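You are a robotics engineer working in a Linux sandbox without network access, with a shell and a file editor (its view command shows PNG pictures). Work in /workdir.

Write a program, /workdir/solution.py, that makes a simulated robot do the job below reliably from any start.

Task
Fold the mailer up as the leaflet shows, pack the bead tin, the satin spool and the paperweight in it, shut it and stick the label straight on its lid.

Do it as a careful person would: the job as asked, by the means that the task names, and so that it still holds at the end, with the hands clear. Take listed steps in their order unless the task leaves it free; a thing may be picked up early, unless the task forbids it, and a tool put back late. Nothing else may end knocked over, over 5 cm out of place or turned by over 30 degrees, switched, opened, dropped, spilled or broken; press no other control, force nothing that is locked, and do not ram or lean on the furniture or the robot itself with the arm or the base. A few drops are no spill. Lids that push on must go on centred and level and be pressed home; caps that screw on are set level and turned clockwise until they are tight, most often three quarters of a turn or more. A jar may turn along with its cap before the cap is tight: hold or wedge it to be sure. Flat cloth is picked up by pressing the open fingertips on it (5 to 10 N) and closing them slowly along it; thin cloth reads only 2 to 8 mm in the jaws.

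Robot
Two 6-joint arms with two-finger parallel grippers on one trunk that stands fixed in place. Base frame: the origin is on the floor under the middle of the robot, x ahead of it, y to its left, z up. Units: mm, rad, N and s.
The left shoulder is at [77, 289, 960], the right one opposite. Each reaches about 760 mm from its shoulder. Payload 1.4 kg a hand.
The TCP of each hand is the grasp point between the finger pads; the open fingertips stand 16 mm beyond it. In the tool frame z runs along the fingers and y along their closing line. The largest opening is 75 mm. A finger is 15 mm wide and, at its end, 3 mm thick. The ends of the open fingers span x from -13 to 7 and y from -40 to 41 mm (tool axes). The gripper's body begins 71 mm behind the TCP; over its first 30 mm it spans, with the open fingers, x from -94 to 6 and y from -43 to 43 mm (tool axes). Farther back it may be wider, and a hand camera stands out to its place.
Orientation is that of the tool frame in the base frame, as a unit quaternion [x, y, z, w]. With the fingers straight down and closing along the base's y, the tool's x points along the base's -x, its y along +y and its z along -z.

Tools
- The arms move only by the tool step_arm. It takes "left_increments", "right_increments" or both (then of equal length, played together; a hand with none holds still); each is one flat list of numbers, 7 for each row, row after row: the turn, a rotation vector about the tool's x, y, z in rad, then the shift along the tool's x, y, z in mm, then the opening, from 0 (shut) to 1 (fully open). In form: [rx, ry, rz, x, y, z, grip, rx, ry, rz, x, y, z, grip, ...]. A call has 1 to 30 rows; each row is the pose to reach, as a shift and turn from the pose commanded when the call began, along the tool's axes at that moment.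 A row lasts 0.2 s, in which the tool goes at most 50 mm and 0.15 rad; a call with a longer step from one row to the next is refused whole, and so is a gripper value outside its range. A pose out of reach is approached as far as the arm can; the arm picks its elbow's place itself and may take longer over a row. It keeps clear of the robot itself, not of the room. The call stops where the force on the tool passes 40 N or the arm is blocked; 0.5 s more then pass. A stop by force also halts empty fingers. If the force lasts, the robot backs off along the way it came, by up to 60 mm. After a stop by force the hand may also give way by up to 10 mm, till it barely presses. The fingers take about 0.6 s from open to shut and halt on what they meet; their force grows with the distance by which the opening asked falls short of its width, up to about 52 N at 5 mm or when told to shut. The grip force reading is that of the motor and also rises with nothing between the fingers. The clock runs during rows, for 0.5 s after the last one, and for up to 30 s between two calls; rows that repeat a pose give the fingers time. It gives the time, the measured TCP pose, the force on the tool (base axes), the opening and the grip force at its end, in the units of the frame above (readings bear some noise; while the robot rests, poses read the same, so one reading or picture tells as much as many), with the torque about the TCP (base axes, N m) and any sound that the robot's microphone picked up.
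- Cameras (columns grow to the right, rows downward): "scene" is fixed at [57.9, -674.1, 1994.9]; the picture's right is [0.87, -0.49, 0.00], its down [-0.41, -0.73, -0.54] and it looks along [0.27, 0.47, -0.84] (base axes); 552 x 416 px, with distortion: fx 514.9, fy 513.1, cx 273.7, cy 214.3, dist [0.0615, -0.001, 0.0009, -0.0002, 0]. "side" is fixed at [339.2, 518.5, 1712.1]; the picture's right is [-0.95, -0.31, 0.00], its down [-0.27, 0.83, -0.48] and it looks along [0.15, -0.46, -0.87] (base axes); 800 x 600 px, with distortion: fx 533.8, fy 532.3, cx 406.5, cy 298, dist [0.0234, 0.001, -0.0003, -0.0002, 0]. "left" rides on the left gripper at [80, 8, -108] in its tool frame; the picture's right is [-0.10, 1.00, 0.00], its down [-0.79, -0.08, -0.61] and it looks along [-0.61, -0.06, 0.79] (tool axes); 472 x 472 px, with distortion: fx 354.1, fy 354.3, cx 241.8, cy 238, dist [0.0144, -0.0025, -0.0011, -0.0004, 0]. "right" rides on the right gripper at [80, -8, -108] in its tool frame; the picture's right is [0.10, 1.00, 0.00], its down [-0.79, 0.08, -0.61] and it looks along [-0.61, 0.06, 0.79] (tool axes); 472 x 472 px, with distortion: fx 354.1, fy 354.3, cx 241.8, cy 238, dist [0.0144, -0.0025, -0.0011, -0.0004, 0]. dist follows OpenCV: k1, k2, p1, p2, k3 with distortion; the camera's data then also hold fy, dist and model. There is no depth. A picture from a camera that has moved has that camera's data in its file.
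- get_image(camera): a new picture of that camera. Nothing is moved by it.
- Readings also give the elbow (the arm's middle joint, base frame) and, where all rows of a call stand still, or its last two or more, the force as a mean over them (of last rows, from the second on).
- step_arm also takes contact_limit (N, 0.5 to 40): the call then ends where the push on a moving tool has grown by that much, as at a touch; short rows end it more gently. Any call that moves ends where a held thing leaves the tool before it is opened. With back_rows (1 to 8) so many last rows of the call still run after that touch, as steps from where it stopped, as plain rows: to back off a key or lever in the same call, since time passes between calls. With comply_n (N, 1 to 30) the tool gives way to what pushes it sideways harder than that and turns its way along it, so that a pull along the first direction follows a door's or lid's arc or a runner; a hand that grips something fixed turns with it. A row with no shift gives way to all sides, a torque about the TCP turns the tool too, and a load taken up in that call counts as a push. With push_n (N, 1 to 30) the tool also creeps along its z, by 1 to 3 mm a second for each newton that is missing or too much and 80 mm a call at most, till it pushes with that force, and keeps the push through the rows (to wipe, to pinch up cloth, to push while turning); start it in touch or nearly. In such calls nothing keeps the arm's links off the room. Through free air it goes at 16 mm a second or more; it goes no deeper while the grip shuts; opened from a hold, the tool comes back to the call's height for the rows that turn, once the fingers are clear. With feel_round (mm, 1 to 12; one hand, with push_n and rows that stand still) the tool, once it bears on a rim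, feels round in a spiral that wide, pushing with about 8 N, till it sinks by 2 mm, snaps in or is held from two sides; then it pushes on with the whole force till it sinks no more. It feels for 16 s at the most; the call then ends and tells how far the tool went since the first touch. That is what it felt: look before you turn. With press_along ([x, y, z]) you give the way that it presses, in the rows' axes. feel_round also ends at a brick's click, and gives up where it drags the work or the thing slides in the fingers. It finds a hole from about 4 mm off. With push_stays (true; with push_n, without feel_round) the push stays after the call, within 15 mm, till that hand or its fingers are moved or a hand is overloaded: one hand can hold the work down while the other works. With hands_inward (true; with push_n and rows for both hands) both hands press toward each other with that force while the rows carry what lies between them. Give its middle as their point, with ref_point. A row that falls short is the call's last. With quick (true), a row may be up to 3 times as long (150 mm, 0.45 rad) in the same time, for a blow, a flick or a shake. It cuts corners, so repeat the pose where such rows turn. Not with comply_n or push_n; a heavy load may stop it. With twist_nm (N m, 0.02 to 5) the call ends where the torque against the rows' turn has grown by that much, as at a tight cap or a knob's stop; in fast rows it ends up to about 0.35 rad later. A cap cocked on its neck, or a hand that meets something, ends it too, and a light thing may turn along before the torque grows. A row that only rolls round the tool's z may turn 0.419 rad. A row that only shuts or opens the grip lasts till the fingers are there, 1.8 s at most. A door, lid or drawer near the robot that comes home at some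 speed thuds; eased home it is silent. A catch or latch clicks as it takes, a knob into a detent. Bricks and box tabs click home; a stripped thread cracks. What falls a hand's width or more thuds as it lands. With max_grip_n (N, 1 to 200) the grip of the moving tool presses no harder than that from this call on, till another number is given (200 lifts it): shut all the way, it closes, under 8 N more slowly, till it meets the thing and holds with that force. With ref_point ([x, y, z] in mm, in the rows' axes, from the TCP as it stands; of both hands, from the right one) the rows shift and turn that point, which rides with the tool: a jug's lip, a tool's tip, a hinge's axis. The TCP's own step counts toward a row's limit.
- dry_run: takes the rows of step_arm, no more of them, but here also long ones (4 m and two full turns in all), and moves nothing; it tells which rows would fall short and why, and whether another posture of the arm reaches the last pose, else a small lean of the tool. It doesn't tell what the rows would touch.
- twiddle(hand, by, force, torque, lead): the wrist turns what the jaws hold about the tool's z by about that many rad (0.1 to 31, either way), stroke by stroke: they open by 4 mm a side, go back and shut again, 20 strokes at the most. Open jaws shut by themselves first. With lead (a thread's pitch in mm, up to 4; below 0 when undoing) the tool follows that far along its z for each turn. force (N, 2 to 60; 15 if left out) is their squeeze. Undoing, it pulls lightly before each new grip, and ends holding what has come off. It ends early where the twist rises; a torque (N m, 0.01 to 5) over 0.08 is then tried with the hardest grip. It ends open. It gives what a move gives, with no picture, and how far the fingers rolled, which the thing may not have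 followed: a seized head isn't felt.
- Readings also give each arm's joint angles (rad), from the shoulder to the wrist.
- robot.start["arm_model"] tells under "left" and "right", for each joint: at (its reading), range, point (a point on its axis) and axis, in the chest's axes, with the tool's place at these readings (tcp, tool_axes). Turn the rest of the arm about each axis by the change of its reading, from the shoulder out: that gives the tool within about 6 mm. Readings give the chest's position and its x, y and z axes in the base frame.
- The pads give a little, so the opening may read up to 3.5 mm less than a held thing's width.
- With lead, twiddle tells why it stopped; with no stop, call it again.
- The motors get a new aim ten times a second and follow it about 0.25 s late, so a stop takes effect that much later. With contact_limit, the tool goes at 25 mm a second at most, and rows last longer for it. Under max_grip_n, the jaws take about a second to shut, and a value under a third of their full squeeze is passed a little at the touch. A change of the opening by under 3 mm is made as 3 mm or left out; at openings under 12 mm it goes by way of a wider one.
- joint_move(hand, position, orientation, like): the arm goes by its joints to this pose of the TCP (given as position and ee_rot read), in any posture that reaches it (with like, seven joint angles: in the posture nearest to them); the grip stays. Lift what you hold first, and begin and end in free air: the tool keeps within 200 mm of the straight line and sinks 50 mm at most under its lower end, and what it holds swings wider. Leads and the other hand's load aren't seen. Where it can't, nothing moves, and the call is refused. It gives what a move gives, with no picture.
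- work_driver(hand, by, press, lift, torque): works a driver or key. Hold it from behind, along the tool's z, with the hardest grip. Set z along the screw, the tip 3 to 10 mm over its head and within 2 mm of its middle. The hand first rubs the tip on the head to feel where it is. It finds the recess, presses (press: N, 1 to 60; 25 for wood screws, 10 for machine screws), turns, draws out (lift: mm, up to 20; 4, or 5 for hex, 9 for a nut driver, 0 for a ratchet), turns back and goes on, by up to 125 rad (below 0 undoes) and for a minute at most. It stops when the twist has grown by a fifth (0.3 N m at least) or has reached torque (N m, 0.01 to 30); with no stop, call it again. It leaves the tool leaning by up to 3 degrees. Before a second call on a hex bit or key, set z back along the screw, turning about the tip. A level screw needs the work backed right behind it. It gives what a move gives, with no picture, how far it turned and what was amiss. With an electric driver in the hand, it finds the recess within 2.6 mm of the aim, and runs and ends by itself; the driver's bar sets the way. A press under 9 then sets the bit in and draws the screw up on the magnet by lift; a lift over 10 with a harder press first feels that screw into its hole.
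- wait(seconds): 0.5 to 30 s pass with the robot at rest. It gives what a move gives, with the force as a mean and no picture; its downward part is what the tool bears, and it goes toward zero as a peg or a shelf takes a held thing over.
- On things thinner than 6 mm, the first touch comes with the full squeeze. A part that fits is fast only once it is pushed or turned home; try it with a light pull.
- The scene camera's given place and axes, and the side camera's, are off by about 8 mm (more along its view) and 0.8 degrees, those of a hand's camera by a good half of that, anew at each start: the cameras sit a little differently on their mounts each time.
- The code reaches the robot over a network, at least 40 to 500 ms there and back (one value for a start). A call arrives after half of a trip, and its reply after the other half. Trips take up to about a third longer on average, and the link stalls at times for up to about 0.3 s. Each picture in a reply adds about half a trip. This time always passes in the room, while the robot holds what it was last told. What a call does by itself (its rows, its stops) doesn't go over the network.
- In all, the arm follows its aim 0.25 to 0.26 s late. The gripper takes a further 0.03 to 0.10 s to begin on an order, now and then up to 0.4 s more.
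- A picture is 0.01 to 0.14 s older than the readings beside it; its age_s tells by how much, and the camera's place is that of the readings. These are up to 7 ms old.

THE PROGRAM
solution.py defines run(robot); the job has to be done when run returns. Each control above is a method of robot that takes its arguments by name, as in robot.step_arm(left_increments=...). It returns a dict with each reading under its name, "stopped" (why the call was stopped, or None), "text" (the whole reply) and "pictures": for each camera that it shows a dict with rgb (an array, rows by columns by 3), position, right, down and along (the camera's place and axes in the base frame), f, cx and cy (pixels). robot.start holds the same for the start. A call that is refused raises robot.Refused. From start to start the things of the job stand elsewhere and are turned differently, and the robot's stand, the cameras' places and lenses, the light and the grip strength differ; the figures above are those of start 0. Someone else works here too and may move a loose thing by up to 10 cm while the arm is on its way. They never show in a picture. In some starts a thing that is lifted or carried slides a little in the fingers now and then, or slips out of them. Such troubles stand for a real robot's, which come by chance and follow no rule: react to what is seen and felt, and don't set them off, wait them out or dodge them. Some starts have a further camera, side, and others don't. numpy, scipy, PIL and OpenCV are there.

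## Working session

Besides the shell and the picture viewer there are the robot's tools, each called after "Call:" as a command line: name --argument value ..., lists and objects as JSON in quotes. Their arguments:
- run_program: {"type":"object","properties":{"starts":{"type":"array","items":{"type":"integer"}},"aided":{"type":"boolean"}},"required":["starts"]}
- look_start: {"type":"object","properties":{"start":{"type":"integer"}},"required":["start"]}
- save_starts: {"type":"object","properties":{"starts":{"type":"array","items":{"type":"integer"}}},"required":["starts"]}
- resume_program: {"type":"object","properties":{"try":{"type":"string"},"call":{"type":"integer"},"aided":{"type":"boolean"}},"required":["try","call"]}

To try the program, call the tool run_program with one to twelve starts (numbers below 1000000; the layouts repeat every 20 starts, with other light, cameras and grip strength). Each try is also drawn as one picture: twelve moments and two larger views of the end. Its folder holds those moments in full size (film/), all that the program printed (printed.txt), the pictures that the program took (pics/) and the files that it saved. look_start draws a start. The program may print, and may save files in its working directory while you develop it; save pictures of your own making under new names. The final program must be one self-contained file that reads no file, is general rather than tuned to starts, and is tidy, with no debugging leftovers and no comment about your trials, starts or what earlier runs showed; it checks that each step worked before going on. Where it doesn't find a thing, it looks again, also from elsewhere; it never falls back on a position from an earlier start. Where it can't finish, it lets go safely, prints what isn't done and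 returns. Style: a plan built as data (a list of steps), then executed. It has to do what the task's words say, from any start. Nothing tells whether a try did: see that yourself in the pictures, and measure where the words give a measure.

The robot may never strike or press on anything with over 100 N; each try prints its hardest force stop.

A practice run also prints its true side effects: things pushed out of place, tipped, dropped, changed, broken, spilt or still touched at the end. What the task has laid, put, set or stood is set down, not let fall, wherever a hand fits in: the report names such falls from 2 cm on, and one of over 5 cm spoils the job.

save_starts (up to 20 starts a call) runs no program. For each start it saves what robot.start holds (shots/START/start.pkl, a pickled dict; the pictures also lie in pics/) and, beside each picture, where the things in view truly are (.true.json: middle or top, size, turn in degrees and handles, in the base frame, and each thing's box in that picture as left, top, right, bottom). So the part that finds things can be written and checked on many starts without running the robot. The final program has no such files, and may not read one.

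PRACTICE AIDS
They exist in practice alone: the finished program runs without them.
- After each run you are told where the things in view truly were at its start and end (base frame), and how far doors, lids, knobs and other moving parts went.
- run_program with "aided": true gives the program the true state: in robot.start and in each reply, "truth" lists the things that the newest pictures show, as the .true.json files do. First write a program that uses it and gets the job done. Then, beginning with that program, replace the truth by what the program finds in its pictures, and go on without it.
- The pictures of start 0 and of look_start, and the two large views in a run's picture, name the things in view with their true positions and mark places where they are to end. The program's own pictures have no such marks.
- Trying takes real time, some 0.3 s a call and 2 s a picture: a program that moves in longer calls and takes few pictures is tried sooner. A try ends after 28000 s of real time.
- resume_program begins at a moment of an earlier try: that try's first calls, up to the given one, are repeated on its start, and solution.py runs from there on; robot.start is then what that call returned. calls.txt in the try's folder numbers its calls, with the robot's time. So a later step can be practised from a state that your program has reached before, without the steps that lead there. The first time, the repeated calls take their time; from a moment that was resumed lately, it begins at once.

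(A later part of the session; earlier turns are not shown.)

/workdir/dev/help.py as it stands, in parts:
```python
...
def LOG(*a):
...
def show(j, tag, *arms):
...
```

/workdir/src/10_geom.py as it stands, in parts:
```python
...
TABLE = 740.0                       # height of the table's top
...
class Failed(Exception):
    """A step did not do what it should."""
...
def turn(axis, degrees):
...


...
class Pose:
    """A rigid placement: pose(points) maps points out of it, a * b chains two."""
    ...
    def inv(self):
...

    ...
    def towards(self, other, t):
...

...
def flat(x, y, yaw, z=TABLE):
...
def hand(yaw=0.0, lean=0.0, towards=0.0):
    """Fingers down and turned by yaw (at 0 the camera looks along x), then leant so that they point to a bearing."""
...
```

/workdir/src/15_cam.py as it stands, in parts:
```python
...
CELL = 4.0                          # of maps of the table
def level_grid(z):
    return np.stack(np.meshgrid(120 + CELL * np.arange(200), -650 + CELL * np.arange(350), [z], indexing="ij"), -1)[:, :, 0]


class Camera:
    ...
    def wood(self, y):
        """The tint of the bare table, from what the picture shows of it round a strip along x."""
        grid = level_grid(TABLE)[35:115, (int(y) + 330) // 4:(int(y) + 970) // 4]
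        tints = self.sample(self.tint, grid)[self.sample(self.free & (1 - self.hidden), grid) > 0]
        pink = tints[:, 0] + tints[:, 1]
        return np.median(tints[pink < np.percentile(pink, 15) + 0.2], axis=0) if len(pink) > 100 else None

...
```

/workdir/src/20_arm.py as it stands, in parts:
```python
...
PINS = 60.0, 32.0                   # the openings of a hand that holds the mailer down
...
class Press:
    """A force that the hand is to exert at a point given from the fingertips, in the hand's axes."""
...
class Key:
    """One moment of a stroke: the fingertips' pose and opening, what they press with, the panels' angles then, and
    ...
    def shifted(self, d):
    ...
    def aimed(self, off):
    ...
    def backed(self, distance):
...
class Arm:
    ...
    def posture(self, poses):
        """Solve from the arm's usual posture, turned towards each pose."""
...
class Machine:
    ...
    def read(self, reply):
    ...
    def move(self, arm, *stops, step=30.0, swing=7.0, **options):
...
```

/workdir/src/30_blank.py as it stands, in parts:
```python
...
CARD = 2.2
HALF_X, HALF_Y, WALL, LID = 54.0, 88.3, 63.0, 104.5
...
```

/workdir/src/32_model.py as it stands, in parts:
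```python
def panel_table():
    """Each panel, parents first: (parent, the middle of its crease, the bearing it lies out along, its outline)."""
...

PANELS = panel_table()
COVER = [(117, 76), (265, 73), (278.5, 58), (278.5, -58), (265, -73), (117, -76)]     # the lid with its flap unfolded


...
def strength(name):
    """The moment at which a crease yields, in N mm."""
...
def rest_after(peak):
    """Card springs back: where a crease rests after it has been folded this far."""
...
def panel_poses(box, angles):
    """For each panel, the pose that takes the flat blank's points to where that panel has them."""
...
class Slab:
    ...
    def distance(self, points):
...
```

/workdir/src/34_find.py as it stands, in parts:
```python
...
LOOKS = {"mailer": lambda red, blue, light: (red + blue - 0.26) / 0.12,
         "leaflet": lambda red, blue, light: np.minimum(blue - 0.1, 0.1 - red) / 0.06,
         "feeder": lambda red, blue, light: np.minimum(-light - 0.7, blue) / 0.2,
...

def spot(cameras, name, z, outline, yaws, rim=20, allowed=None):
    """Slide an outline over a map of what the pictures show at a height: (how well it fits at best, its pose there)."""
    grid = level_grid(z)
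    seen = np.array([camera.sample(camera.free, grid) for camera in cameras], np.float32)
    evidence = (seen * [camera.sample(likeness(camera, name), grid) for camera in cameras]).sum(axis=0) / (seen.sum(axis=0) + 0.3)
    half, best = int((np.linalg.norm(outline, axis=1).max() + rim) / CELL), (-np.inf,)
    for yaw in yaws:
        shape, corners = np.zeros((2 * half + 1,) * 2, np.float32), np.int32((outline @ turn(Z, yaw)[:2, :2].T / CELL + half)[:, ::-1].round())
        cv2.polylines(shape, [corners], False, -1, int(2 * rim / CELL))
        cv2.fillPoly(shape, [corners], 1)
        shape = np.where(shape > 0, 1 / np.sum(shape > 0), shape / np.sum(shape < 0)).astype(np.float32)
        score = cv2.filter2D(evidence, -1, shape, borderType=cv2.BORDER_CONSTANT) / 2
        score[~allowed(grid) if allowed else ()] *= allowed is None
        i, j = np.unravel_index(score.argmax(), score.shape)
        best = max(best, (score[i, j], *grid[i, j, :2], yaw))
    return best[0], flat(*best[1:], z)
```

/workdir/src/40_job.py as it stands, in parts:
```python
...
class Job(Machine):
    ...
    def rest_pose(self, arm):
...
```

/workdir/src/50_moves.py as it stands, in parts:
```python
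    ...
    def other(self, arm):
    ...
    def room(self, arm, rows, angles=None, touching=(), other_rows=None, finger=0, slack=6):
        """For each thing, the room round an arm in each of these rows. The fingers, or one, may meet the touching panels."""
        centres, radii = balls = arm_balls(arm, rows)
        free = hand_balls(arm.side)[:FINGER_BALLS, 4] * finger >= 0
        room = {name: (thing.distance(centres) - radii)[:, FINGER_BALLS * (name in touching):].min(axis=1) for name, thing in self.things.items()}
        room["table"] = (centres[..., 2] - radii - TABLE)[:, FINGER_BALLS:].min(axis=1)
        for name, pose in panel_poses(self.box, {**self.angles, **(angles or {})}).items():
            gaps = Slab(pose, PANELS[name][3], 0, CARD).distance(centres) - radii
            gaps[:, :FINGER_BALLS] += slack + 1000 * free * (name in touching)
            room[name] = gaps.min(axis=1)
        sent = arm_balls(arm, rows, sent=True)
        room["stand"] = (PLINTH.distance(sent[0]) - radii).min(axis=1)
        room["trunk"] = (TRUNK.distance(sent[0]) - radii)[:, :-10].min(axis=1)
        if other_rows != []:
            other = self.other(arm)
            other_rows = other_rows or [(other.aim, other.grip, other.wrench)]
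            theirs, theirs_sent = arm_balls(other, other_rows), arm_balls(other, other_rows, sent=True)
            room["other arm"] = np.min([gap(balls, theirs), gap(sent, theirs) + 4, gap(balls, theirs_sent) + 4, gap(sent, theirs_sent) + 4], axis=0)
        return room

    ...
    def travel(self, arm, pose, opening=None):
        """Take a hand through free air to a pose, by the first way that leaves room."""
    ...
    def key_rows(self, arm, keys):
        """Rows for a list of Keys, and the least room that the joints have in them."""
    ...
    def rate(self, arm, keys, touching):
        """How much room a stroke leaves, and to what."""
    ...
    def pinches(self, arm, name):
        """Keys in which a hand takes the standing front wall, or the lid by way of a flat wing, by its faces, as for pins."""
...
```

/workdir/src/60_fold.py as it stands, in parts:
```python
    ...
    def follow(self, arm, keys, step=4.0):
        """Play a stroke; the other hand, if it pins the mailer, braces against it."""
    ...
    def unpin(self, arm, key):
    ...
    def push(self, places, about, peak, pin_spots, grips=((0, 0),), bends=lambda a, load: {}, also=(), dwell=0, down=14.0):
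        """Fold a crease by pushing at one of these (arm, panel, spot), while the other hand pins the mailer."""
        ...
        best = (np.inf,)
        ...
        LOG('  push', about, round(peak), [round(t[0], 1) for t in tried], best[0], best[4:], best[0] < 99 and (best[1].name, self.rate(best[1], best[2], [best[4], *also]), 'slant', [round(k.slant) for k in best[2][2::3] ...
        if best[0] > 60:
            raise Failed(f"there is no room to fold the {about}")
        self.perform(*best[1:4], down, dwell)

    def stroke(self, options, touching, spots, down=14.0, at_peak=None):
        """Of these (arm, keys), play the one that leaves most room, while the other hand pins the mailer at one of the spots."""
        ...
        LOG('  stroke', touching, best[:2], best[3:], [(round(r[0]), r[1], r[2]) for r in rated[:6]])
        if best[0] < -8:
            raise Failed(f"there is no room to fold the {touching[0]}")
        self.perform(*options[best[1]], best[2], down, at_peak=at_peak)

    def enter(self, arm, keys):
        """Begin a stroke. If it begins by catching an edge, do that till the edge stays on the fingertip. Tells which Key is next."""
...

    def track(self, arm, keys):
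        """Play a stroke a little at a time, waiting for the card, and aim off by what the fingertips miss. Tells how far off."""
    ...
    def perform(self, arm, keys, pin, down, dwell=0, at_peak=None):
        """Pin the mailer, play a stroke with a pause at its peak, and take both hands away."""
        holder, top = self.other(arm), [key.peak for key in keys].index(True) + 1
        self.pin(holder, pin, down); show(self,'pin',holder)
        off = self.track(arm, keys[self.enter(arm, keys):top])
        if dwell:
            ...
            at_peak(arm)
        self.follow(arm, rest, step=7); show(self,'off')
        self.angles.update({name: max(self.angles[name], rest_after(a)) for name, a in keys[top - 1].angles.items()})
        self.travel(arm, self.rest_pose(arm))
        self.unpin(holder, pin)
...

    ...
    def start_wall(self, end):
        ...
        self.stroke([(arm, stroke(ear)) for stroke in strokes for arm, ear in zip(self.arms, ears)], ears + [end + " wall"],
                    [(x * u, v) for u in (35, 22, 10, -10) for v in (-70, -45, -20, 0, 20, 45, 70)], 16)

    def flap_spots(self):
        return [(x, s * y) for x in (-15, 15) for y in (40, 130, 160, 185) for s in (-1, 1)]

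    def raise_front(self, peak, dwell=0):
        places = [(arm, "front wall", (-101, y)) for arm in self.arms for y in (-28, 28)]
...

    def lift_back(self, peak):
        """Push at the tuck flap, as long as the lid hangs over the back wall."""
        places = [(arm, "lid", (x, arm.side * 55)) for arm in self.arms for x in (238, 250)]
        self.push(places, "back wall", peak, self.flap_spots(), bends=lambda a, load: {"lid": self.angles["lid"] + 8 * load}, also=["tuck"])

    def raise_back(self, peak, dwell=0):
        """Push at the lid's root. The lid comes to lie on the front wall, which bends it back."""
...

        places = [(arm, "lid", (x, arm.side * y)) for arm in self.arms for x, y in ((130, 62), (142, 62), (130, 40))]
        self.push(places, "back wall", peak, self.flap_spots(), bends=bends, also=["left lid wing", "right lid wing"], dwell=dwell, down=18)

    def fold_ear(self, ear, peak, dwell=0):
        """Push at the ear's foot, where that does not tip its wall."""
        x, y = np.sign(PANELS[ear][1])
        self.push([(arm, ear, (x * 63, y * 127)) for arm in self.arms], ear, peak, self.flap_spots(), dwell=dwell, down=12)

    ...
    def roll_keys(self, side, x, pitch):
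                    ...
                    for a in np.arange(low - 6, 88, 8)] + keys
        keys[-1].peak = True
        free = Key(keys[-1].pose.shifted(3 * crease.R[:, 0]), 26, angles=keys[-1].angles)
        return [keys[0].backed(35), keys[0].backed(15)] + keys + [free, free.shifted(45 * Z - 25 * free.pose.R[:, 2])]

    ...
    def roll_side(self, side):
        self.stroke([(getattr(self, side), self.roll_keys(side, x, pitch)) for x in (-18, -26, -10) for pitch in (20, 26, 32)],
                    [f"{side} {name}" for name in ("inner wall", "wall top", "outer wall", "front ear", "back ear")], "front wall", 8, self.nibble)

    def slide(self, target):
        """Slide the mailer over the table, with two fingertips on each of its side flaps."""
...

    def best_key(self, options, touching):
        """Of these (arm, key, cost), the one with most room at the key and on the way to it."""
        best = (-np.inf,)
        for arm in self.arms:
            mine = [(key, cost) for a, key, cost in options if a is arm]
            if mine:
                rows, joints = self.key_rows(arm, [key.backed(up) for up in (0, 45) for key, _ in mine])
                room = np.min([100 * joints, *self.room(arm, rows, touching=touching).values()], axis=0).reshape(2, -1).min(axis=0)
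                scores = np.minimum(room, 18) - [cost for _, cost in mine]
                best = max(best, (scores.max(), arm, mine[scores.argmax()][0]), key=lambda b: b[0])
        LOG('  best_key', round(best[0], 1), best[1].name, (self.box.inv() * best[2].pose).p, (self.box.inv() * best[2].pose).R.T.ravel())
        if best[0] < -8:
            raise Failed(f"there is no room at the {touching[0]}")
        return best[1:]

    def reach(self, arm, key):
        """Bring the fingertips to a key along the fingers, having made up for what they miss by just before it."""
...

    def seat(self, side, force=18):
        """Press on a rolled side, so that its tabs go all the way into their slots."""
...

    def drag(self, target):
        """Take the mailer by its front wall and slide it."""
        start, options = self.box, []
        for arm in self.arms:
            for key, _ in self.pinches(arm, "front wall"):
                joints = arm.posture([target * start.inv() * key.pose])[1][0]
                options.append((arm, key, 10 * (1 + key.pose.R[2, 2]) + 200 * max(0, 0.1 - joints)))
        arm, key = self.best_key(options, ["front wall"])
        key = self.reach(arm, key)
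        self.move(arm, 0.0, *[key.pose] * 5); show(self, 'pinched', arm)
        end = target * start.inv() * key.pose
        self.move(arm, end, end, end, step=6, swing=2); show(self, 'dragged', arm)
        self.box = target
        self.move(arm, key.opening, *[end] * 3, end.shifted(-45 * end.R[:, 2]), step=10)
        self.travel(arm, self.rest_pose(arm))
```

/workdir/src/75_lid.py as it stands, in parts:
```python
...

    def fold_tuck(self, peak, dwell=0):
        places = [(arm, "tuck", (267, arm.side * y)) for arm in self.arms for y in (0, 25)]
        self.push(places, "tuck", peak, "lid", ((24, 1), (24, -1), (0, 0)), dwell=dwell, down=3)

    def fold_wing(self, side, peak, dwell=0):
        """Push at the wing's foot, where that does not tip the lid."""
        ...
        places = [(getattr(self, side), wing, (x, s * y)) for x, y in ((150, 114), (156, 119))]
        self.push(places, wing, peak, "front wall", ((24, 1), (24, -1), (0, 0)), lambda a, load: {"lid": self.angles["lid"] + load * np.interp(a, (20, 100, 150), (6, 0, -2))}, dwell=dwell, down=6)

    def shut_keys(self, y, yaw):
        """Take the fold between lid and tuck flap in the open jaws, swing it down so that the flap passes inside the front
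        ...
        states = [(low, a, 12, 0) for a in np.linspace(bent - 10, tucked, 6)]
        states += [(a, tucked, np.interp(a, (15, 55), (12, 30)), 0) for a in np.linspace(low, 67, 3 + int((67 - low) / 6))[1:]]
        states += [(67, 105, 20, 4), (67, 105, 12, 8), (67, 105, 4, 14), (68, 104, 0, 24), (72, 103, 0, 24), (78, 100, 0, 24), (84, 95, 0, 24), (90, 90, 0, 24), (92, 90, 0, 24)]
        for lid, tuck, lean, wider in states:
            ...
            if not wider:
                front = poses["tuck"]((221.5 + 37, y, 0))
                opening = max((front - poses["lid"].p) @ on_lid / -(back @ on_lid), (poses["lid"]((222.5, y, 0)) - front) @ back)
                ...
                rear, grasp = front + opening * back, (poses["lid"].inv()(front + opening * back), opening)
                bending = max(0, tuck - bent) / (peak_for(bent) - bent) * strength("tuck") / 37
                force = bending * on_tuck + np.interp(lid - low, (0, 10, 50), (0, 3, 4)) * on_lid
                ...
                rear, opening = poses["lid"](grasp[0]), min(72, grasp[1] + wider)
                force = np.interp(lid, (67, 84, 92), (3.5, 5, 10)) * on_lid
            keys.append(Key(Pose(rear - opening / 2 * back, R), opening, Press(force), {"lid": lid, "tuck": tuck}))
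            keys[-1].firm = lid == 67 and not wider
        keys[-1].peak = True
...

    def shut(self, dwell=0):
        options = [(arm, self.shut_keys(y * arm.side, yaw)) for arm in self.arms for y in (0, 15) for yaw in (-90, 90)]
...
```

```bash
cd /workdir && cp -r src src_old1 && python3 - <<'E'
import re
def sub(path, *pairs):
    s=open(path).read()
    for a,b in pairs:
        assert s.count(a)==1,(path,a,s.count(a))
        s=s.replace(a,b)
    open(path,'w').write(s)
def between(path,a,b,new):
    s=open(path).read(); i=s.index(a); k=s.index(b,i) if b else len(s); open(path,'w').write(s[:i]+new+s[k:])
open('dev/ed.py','w').write('''def sub(path, *pairs):
    s=open(path).read()
    for a,b in pairs:
        assert s.count(a)==1,(path,a,s.count(a))
        s=s.replace(a,b)
    open(path,'w').write(s)
def between(path,a,b,new):
    s=open(path).read(); i=s.index(a); k=s.index(b,i) if b else len(s); open(path,'w').write(s[:i]+new+s[k:])
''')
sub('src/15_cam.py',('120 + CELL * np.arange(200)','60 + CELL * np.arange(215)'),('[35:115, (int(y) + 330) // 4:(int(y) + 970) // 4]','[55:130, max(0, int(y) + 330) // 4:(int(y) + 970) // 4]'))
sub('src/34_find.py',('''        score[~allowed(grid) if allowed else ()] *= allowed is None
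''','''        score[~allowed(grid)] = -1
'''),('def spot(cameras, name, z, outline, yaws, rim=20, allowed=None):','def spot(cameras, name, z, outline, yaws, rim, allowed):'),
('''         "leaflet":''','''         "table": lambda red, blue, light: (light + 0.5) / 0.2,
         "leaflet":'''))
F='src/60_fold.py'
between(F,'        if best[0] > 60:\n            raise Failed(f"there is no room to fold the {about}")','    def stroke(','''        return best[0], lambda: self.perform(*best[1:4], down, dwell)

''')
between(F,'        if best[0] < -8:\n            raise Failed(f"there is no room to fold the {touching[0]}")','    def enter(','''        return 16 - best[0], lambda: self.perform(*options[best[1]], best[2], down, at_peak=at_peak)

''')
s=open(F).read()
s=re.sub(r'^        self\.(push|stroke)\(',r'        return self.\1(',s,flags=re.M)
s=s.replace('''
                    [(x * u, v) for u in (35''','''
                           [(x * u, v) for u in (35''').replace('''
                    [f"{side} {name}" for name in ("inner wall", "wall top", "outer wall", "front ear", "back ear")], "front wall"''','''
                           [f"{side} {name}" for name in ("inner wall", "wall top", "outer wall", "front ear", "back ear")], "front wall"''')
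open(F,'w').write(s)
between(F,'    def raise_front(','    def lift_back','''    def wall_stroke(self, end):
        """How far to fold a wall and how long to hold it there. Folded ears would meet the floor beyond the upright."""
        return (95, 0) if max(self.angles[f"{side} {end} ear"] for side in SIDES) > 45 else (170, 12)

    def raise_front(self):
        (peak, dwell), places = self.wall_stroke("front"), [(arm, "front wall", (-101, y)) for arm in self.arms for y in (-28, 28)]
        return self.push(places, "front wall", peak, self.flap_spots(), ((24, 1), (24, -1)), dwell=dwell, down=20)

''')
sub(F,('def lift_back(self, peak):','def lift_back(self):'),('self.push(places, "back wall", peak, self.flap_spots(), bends=lambda','self.push(places, "back wall", 122, self.flap_spots(), bends=lambda'),
('def raise_back(self, peak, dwell=0):','def raise_back(self):'),
('''        places = [(arm, "lid", (x, arm.side * y)) for arm in self.arms for x, y in ((130, 62)''','''        peak, dwell = self.wall_stroke("back")
        places = [(arm, "lid", (x, arm.side * y)) for arm in self.arms for x, y in ((130, 62)'''),
('def fold_ear(self, ear, peak, dwell=0):','def fold_ear(self, ear):'),
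('ear, peak, self.flap_spots(), dwell=dwell, down=12)','ear, 150, self.flap_spots(), dwell=4 if self.angles[ear] < 60 else 25, down=12)'),
('''        return [(x, s * y) for x in (-15, 15) for y in (40, 130, 160, 185) for s in (-1, 1)]''','''        return [(x, s * y) for x in (-15, 15) for y in (40, 130, 160, 185) for s in (-1, 1)]'''),
('''        self.angles.update({name: max(self.angles[name], rest_after(a)) for name, a in keys[top - 1].angles.items()})
''',''),
('''        holder, top = self.other(arm), [key.peak for key in keys].index(True) + 1
''','''        holder, top = self.other(arm), [key.peak for key in keys].index(True) + 1
        self.stirred = set(keys[top - 1].angles)
'''),
('''        self.follow(arm, rest, step=7); show(self,'off')
''','''        self.follow(arm, rest, step=7); show(self,'off')
        self.angles.update({name: a if at_peak else max(self.angles[name], rest_after(a)) for name, a in keys[top - 1].angles.items()})
'''))
between(F,'    def slide(',None,'''    def seat(self, side):
        """Press on a rolled side, so that its tabs go all the way into their slots."""
        def press():
            at = self.reach(arm, key); show(self, 'seat', arm)
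            self.move(arm, *[stop for force in (6, 12, 18, 18) for stop in (Press(-force * Z), *[at.pose] * 5)]); show(self, 'seated', arm)
            self.unpin(arm, at); show(self, 'off')
            self.travel(arm, self.rest_pose(arm))
            self.done.add(side + " tabs")

        keys = [(arm, Key(self.box * Pose((x, SIDES[side] * 82, WALL + CARD + 1), hand(yaw) @ turn(X, lean)), 0), abs(lean) / 5 + abs(x) / 10)
                for arm in self.arms for x in (0, -15, -28) for yaw in (-90, -70, 70, 90) for lean in (-12, 0, 12)]
        cost, arm, key = self.best_key(keys, [f"{side} {name}" for name in ("wall top", "inner wall", "outer wall", "front ear", "back ear")])
        return cost, press
''')
old=open('src_old1/60_fold.py').read()
slide=old[old.index('    def slide('):old.index('    def best_key(')]
open('src/55_shift.py','w').write('''
    def best_key(self, options, touching):
        """Of these (arm, key, cost), the one with most room at the key and on the way to it: (cost, arm, key)."""
        best = (np.inf,)
        for arm in self.arms:
            mine = [(key, cost) for a, key, cost in options if a is arm]
            if mine:
                rows, joints = self.key_rows(arm, [key.backed(up) for up in (0, 45) for key, _ in mine])
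                room = np.min([100 * joints, *self.room(arm, rows, touching=touching).values()], axis=0).reshape(2, -1).min(axis=0)
                costs = 18 - np.minimum(room, 18) + [cost for _, cost in mine]
                best = min(best, (costs.min(), arm, mine[costs.argmin()][0]), key=lambda b: b[0])
        LOG('  best_key', round(best[0], 1), best[1].name, (self.box.inv() * best[2].pose).p, (self.box.inv() * best[2].pose).R.T.ravel())
        return best

'''+old[old.index('    def reach('):old.index('    def seat(')]+'''    # ------------------------------------------------------------ shifting the mailer

    def free_place(self, x, y, yaw):
        """The pose nearest to this one to which the mailer can be slid with room round it, and stays on the table."""
        poses = panel_poses(Pose(), self.angles)
        points = np.vstack([poses[name](np.c_[rim + (np.roll(rim, 1, axis=0) - rim) * t, np.zeros(len(rim))])
                            for name in PANELS for rim in [np.array(PANELS[name][3])] for t in (0, 0.33, 0.67)])
        places = [flat(x + dx, v, yaw) for dx in range(-70, 51, 10) for v in range(-80, 261, 10)]
        moved = np.array([[self.box.towards(place, t)(points) for t in (0, 0.3, 0.6, 1)] for place in places])
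        gaps = np.min([thing.distance(moved).min(axis=2) for thing in self.things.values()], axis=0)
        costs = [((place.p[0] - x) / 14) ** 2 + ((place.p[1] - y) / 50) ** 2 + max(0, 66 - self.edge.inv()(place.p)[0]) ** 2 / 10 for place in places]
        costs += np.maximum(0, 28 - gaps[:, 3]) ** 2 / 20 + np.maximum(0, np.minimum(gaps[:, 0], 8) - gaps.min(axis=1)) ** 2
        return places[np.argmin(costs)]

    def shift(self, target):
        LOG(' shift', target.p[:2], round(target.yaw))
        self.stirred = {"floor"}
        (self.slide if self.angles["front wall"] < 70 else self.drag)(target)

'''+slide+'''    def drag(self, target):
        """Slide the mailer by its front wall or, once it is shut, with two fingertips on its lid."""
        start, shut, options = self.box, self.angles["lid"] > 75, []
        for arm in self.arms:
            on_lid = [Key(start * Pose((0, 0, WALL + 6 * abs(R[2, 0])), R), PINS[0]) for yaw in range(-90, 91, 30) for R in (hand(yaw), hand(yaw) @ turn(Y, -15))]
            for key in on_lid if shut else [key for key, _ in self.pinches(arm, "front wall")]:
                joints = arm.posture([target * start.inv() * key.pose])[1][0]
                options.append((arm, key, 10 * (1 + key.pose.R[2, 2]) + 200 * max(0, 0.1 - joints)))
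        cost, arm, key = self.best_key(options, ["lid" if shut else "front wall"])
        if cost > 26:
            raise Failed("no hand can slide the mailer")
        key = self.reach(arm, key)
        end = target * start.inv() * key.pose
        self.move(arm, Press(-5 * Z) if shut else 0.0, *[key.pose] * 5); show(self, 'pinched', arm)
        self.move(arm, end, end, end, step=6, swing=2); show(self, 'dragged', arm)
        self.box = target
        end = Pose((*arm.pose.p[:2], end.p[2]), end.R)
        self.move(arm, Press(), key.opening, *[end] * 3, end.shifted(-45 * end.R[:, 2]), step=10)
        self.travel(arm, self.rest_pose(arm))
''')
sub('src/32_model.py',('PANELS = panel_table()\n','PANELS = panel_table()\nSIDES = {"left": 1, "right": -1}\n'))
sub('src/50_moves.py',('''        for name, pose in panel_poses(self.box, {**self.angles, **(angles or {})}).items():
            gaps = Slab''','''        tips = centres[:, :6]
        room["table's edge"] = np.where(tips[..., 2] < TABLE + 20, self.edge.inv()(tips)[..., 0], 1000).min(axis=1)
        for name, pose in panel_poses(self.box, {**self.angles, **(angles or {})}).items():
            gaps = Slab'''))
L='src/75_lid.py'
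sub(L,('def fold_tuck(self, peak, dwell=0):','def fold_tuck(self):'),('        self.push(places, "tuck", peak, "lid", ((24, 1), (24, -1), (0, 0)), dwell=dwell, down=3)','        return self.push(places, "tuck", 130, "lid", ((24, 1), (24, -1), (0, 0)), down=3)'),
('def fold_wing(self, side, peak, dwell=0):','def fold_wing(self, side):'),
('        self.push(places, wing, peak, "front wall"','        return self.push(places, wing, 171, "front wall"'),('dwell=dwell, down=6)','dwell=1 if self.angles[wing] < 60 else 8, down=6)'),
('(12, 30)), 0) for a in np.linspace(low, 67, 3 + int((67 - low) / 6))[1:]]','(12, 20)), 0) for a in np.linspace(low, 70, 3 + int((70 - low) / 6))[1:]]'),
('[(67, 105, 20, 4), (67, 105, 12, 8), (67, 105, 4, 14), (68, 104, 0, 24), (72, 103, 0, 24)','[(70, 105, 14, 4), (70, 105, 8, 8), (70, 105, 3, 14), (71, 104, 0, 24), (74, 102, 0, 24)'),
('221.5 + 37','221.5 + 42'),('strength("tuck") / 37','strength("tuck") / 42'),('(67, 84, 92)','(70, 84, 92)'),('lid == 67','lid == 70'))
between(L,'    def shut(self',None,'''    def shut(self):
        def close():
            self.stirred = {"lid", "tuck", "left lid wing", "right lid wing"}
            self.travel(arm, keys[0].pose, keys[0].opening)
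            off = self.track(arm, keys[1:-4])
            self.follow(arm, [key.aimed(off) for key in keys[-4:-2] + keys[-3:-2] * 4]); show(self, 'pressed', arm)
            self.follow(arm, keys[-2:], step=7); show(self, 'off')
            self.angles.update(lid=90, tuck=90)
            self.travel(arm, self.rest_pose(arm))

        options = [(arm, self.shut_keys(y * arm.side, yaw)) for arm in self.arms for y in (0, 15) for yaw in (-90, 90)]
        costs = [16 - min(16, self.rate(arm, keys, ["lid", "tuck"])[0]) for arm, keys in options]
        LOG('  shut', np.round(costs))
        arm, keys = options[int(np.argmin(costs))]
        return min(costs), close
''')
sub(L,('''        keys[-1].peak = True
        return [keys[0].backed(20)]''','''        keys[-3].peak = True
        return [keys[0].backed(20)]'''))
E
tail -n +25 /tmp/feas2.txt; sed -n '/def slide/,/def drag/p' src/55_shift.py | head -5
```

```text
wl x (340, 370, 400) yaw (-25, 0, 25) 7.0s each
   y= -40   1  1  5 |  1  2  5 |  1  3  5
   y=  90   1  1  9 |  1  1 11 |  1  1 12
   y= 210   0  1  3 |  1  1  5 |  1  1  6
    def slide(self, target):
        """Slide the mailer over the table, with two fingertips on each of its side flaps."""
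        start, keys = self.box, {}
        for arm in self.arms:
            grips = [Pose((0, arm.side * y, CARD + 6 * abs(R[2, 0])), R) for y in (115, 135, 180, 200) for yaw in range(-120, 121, 15)
```

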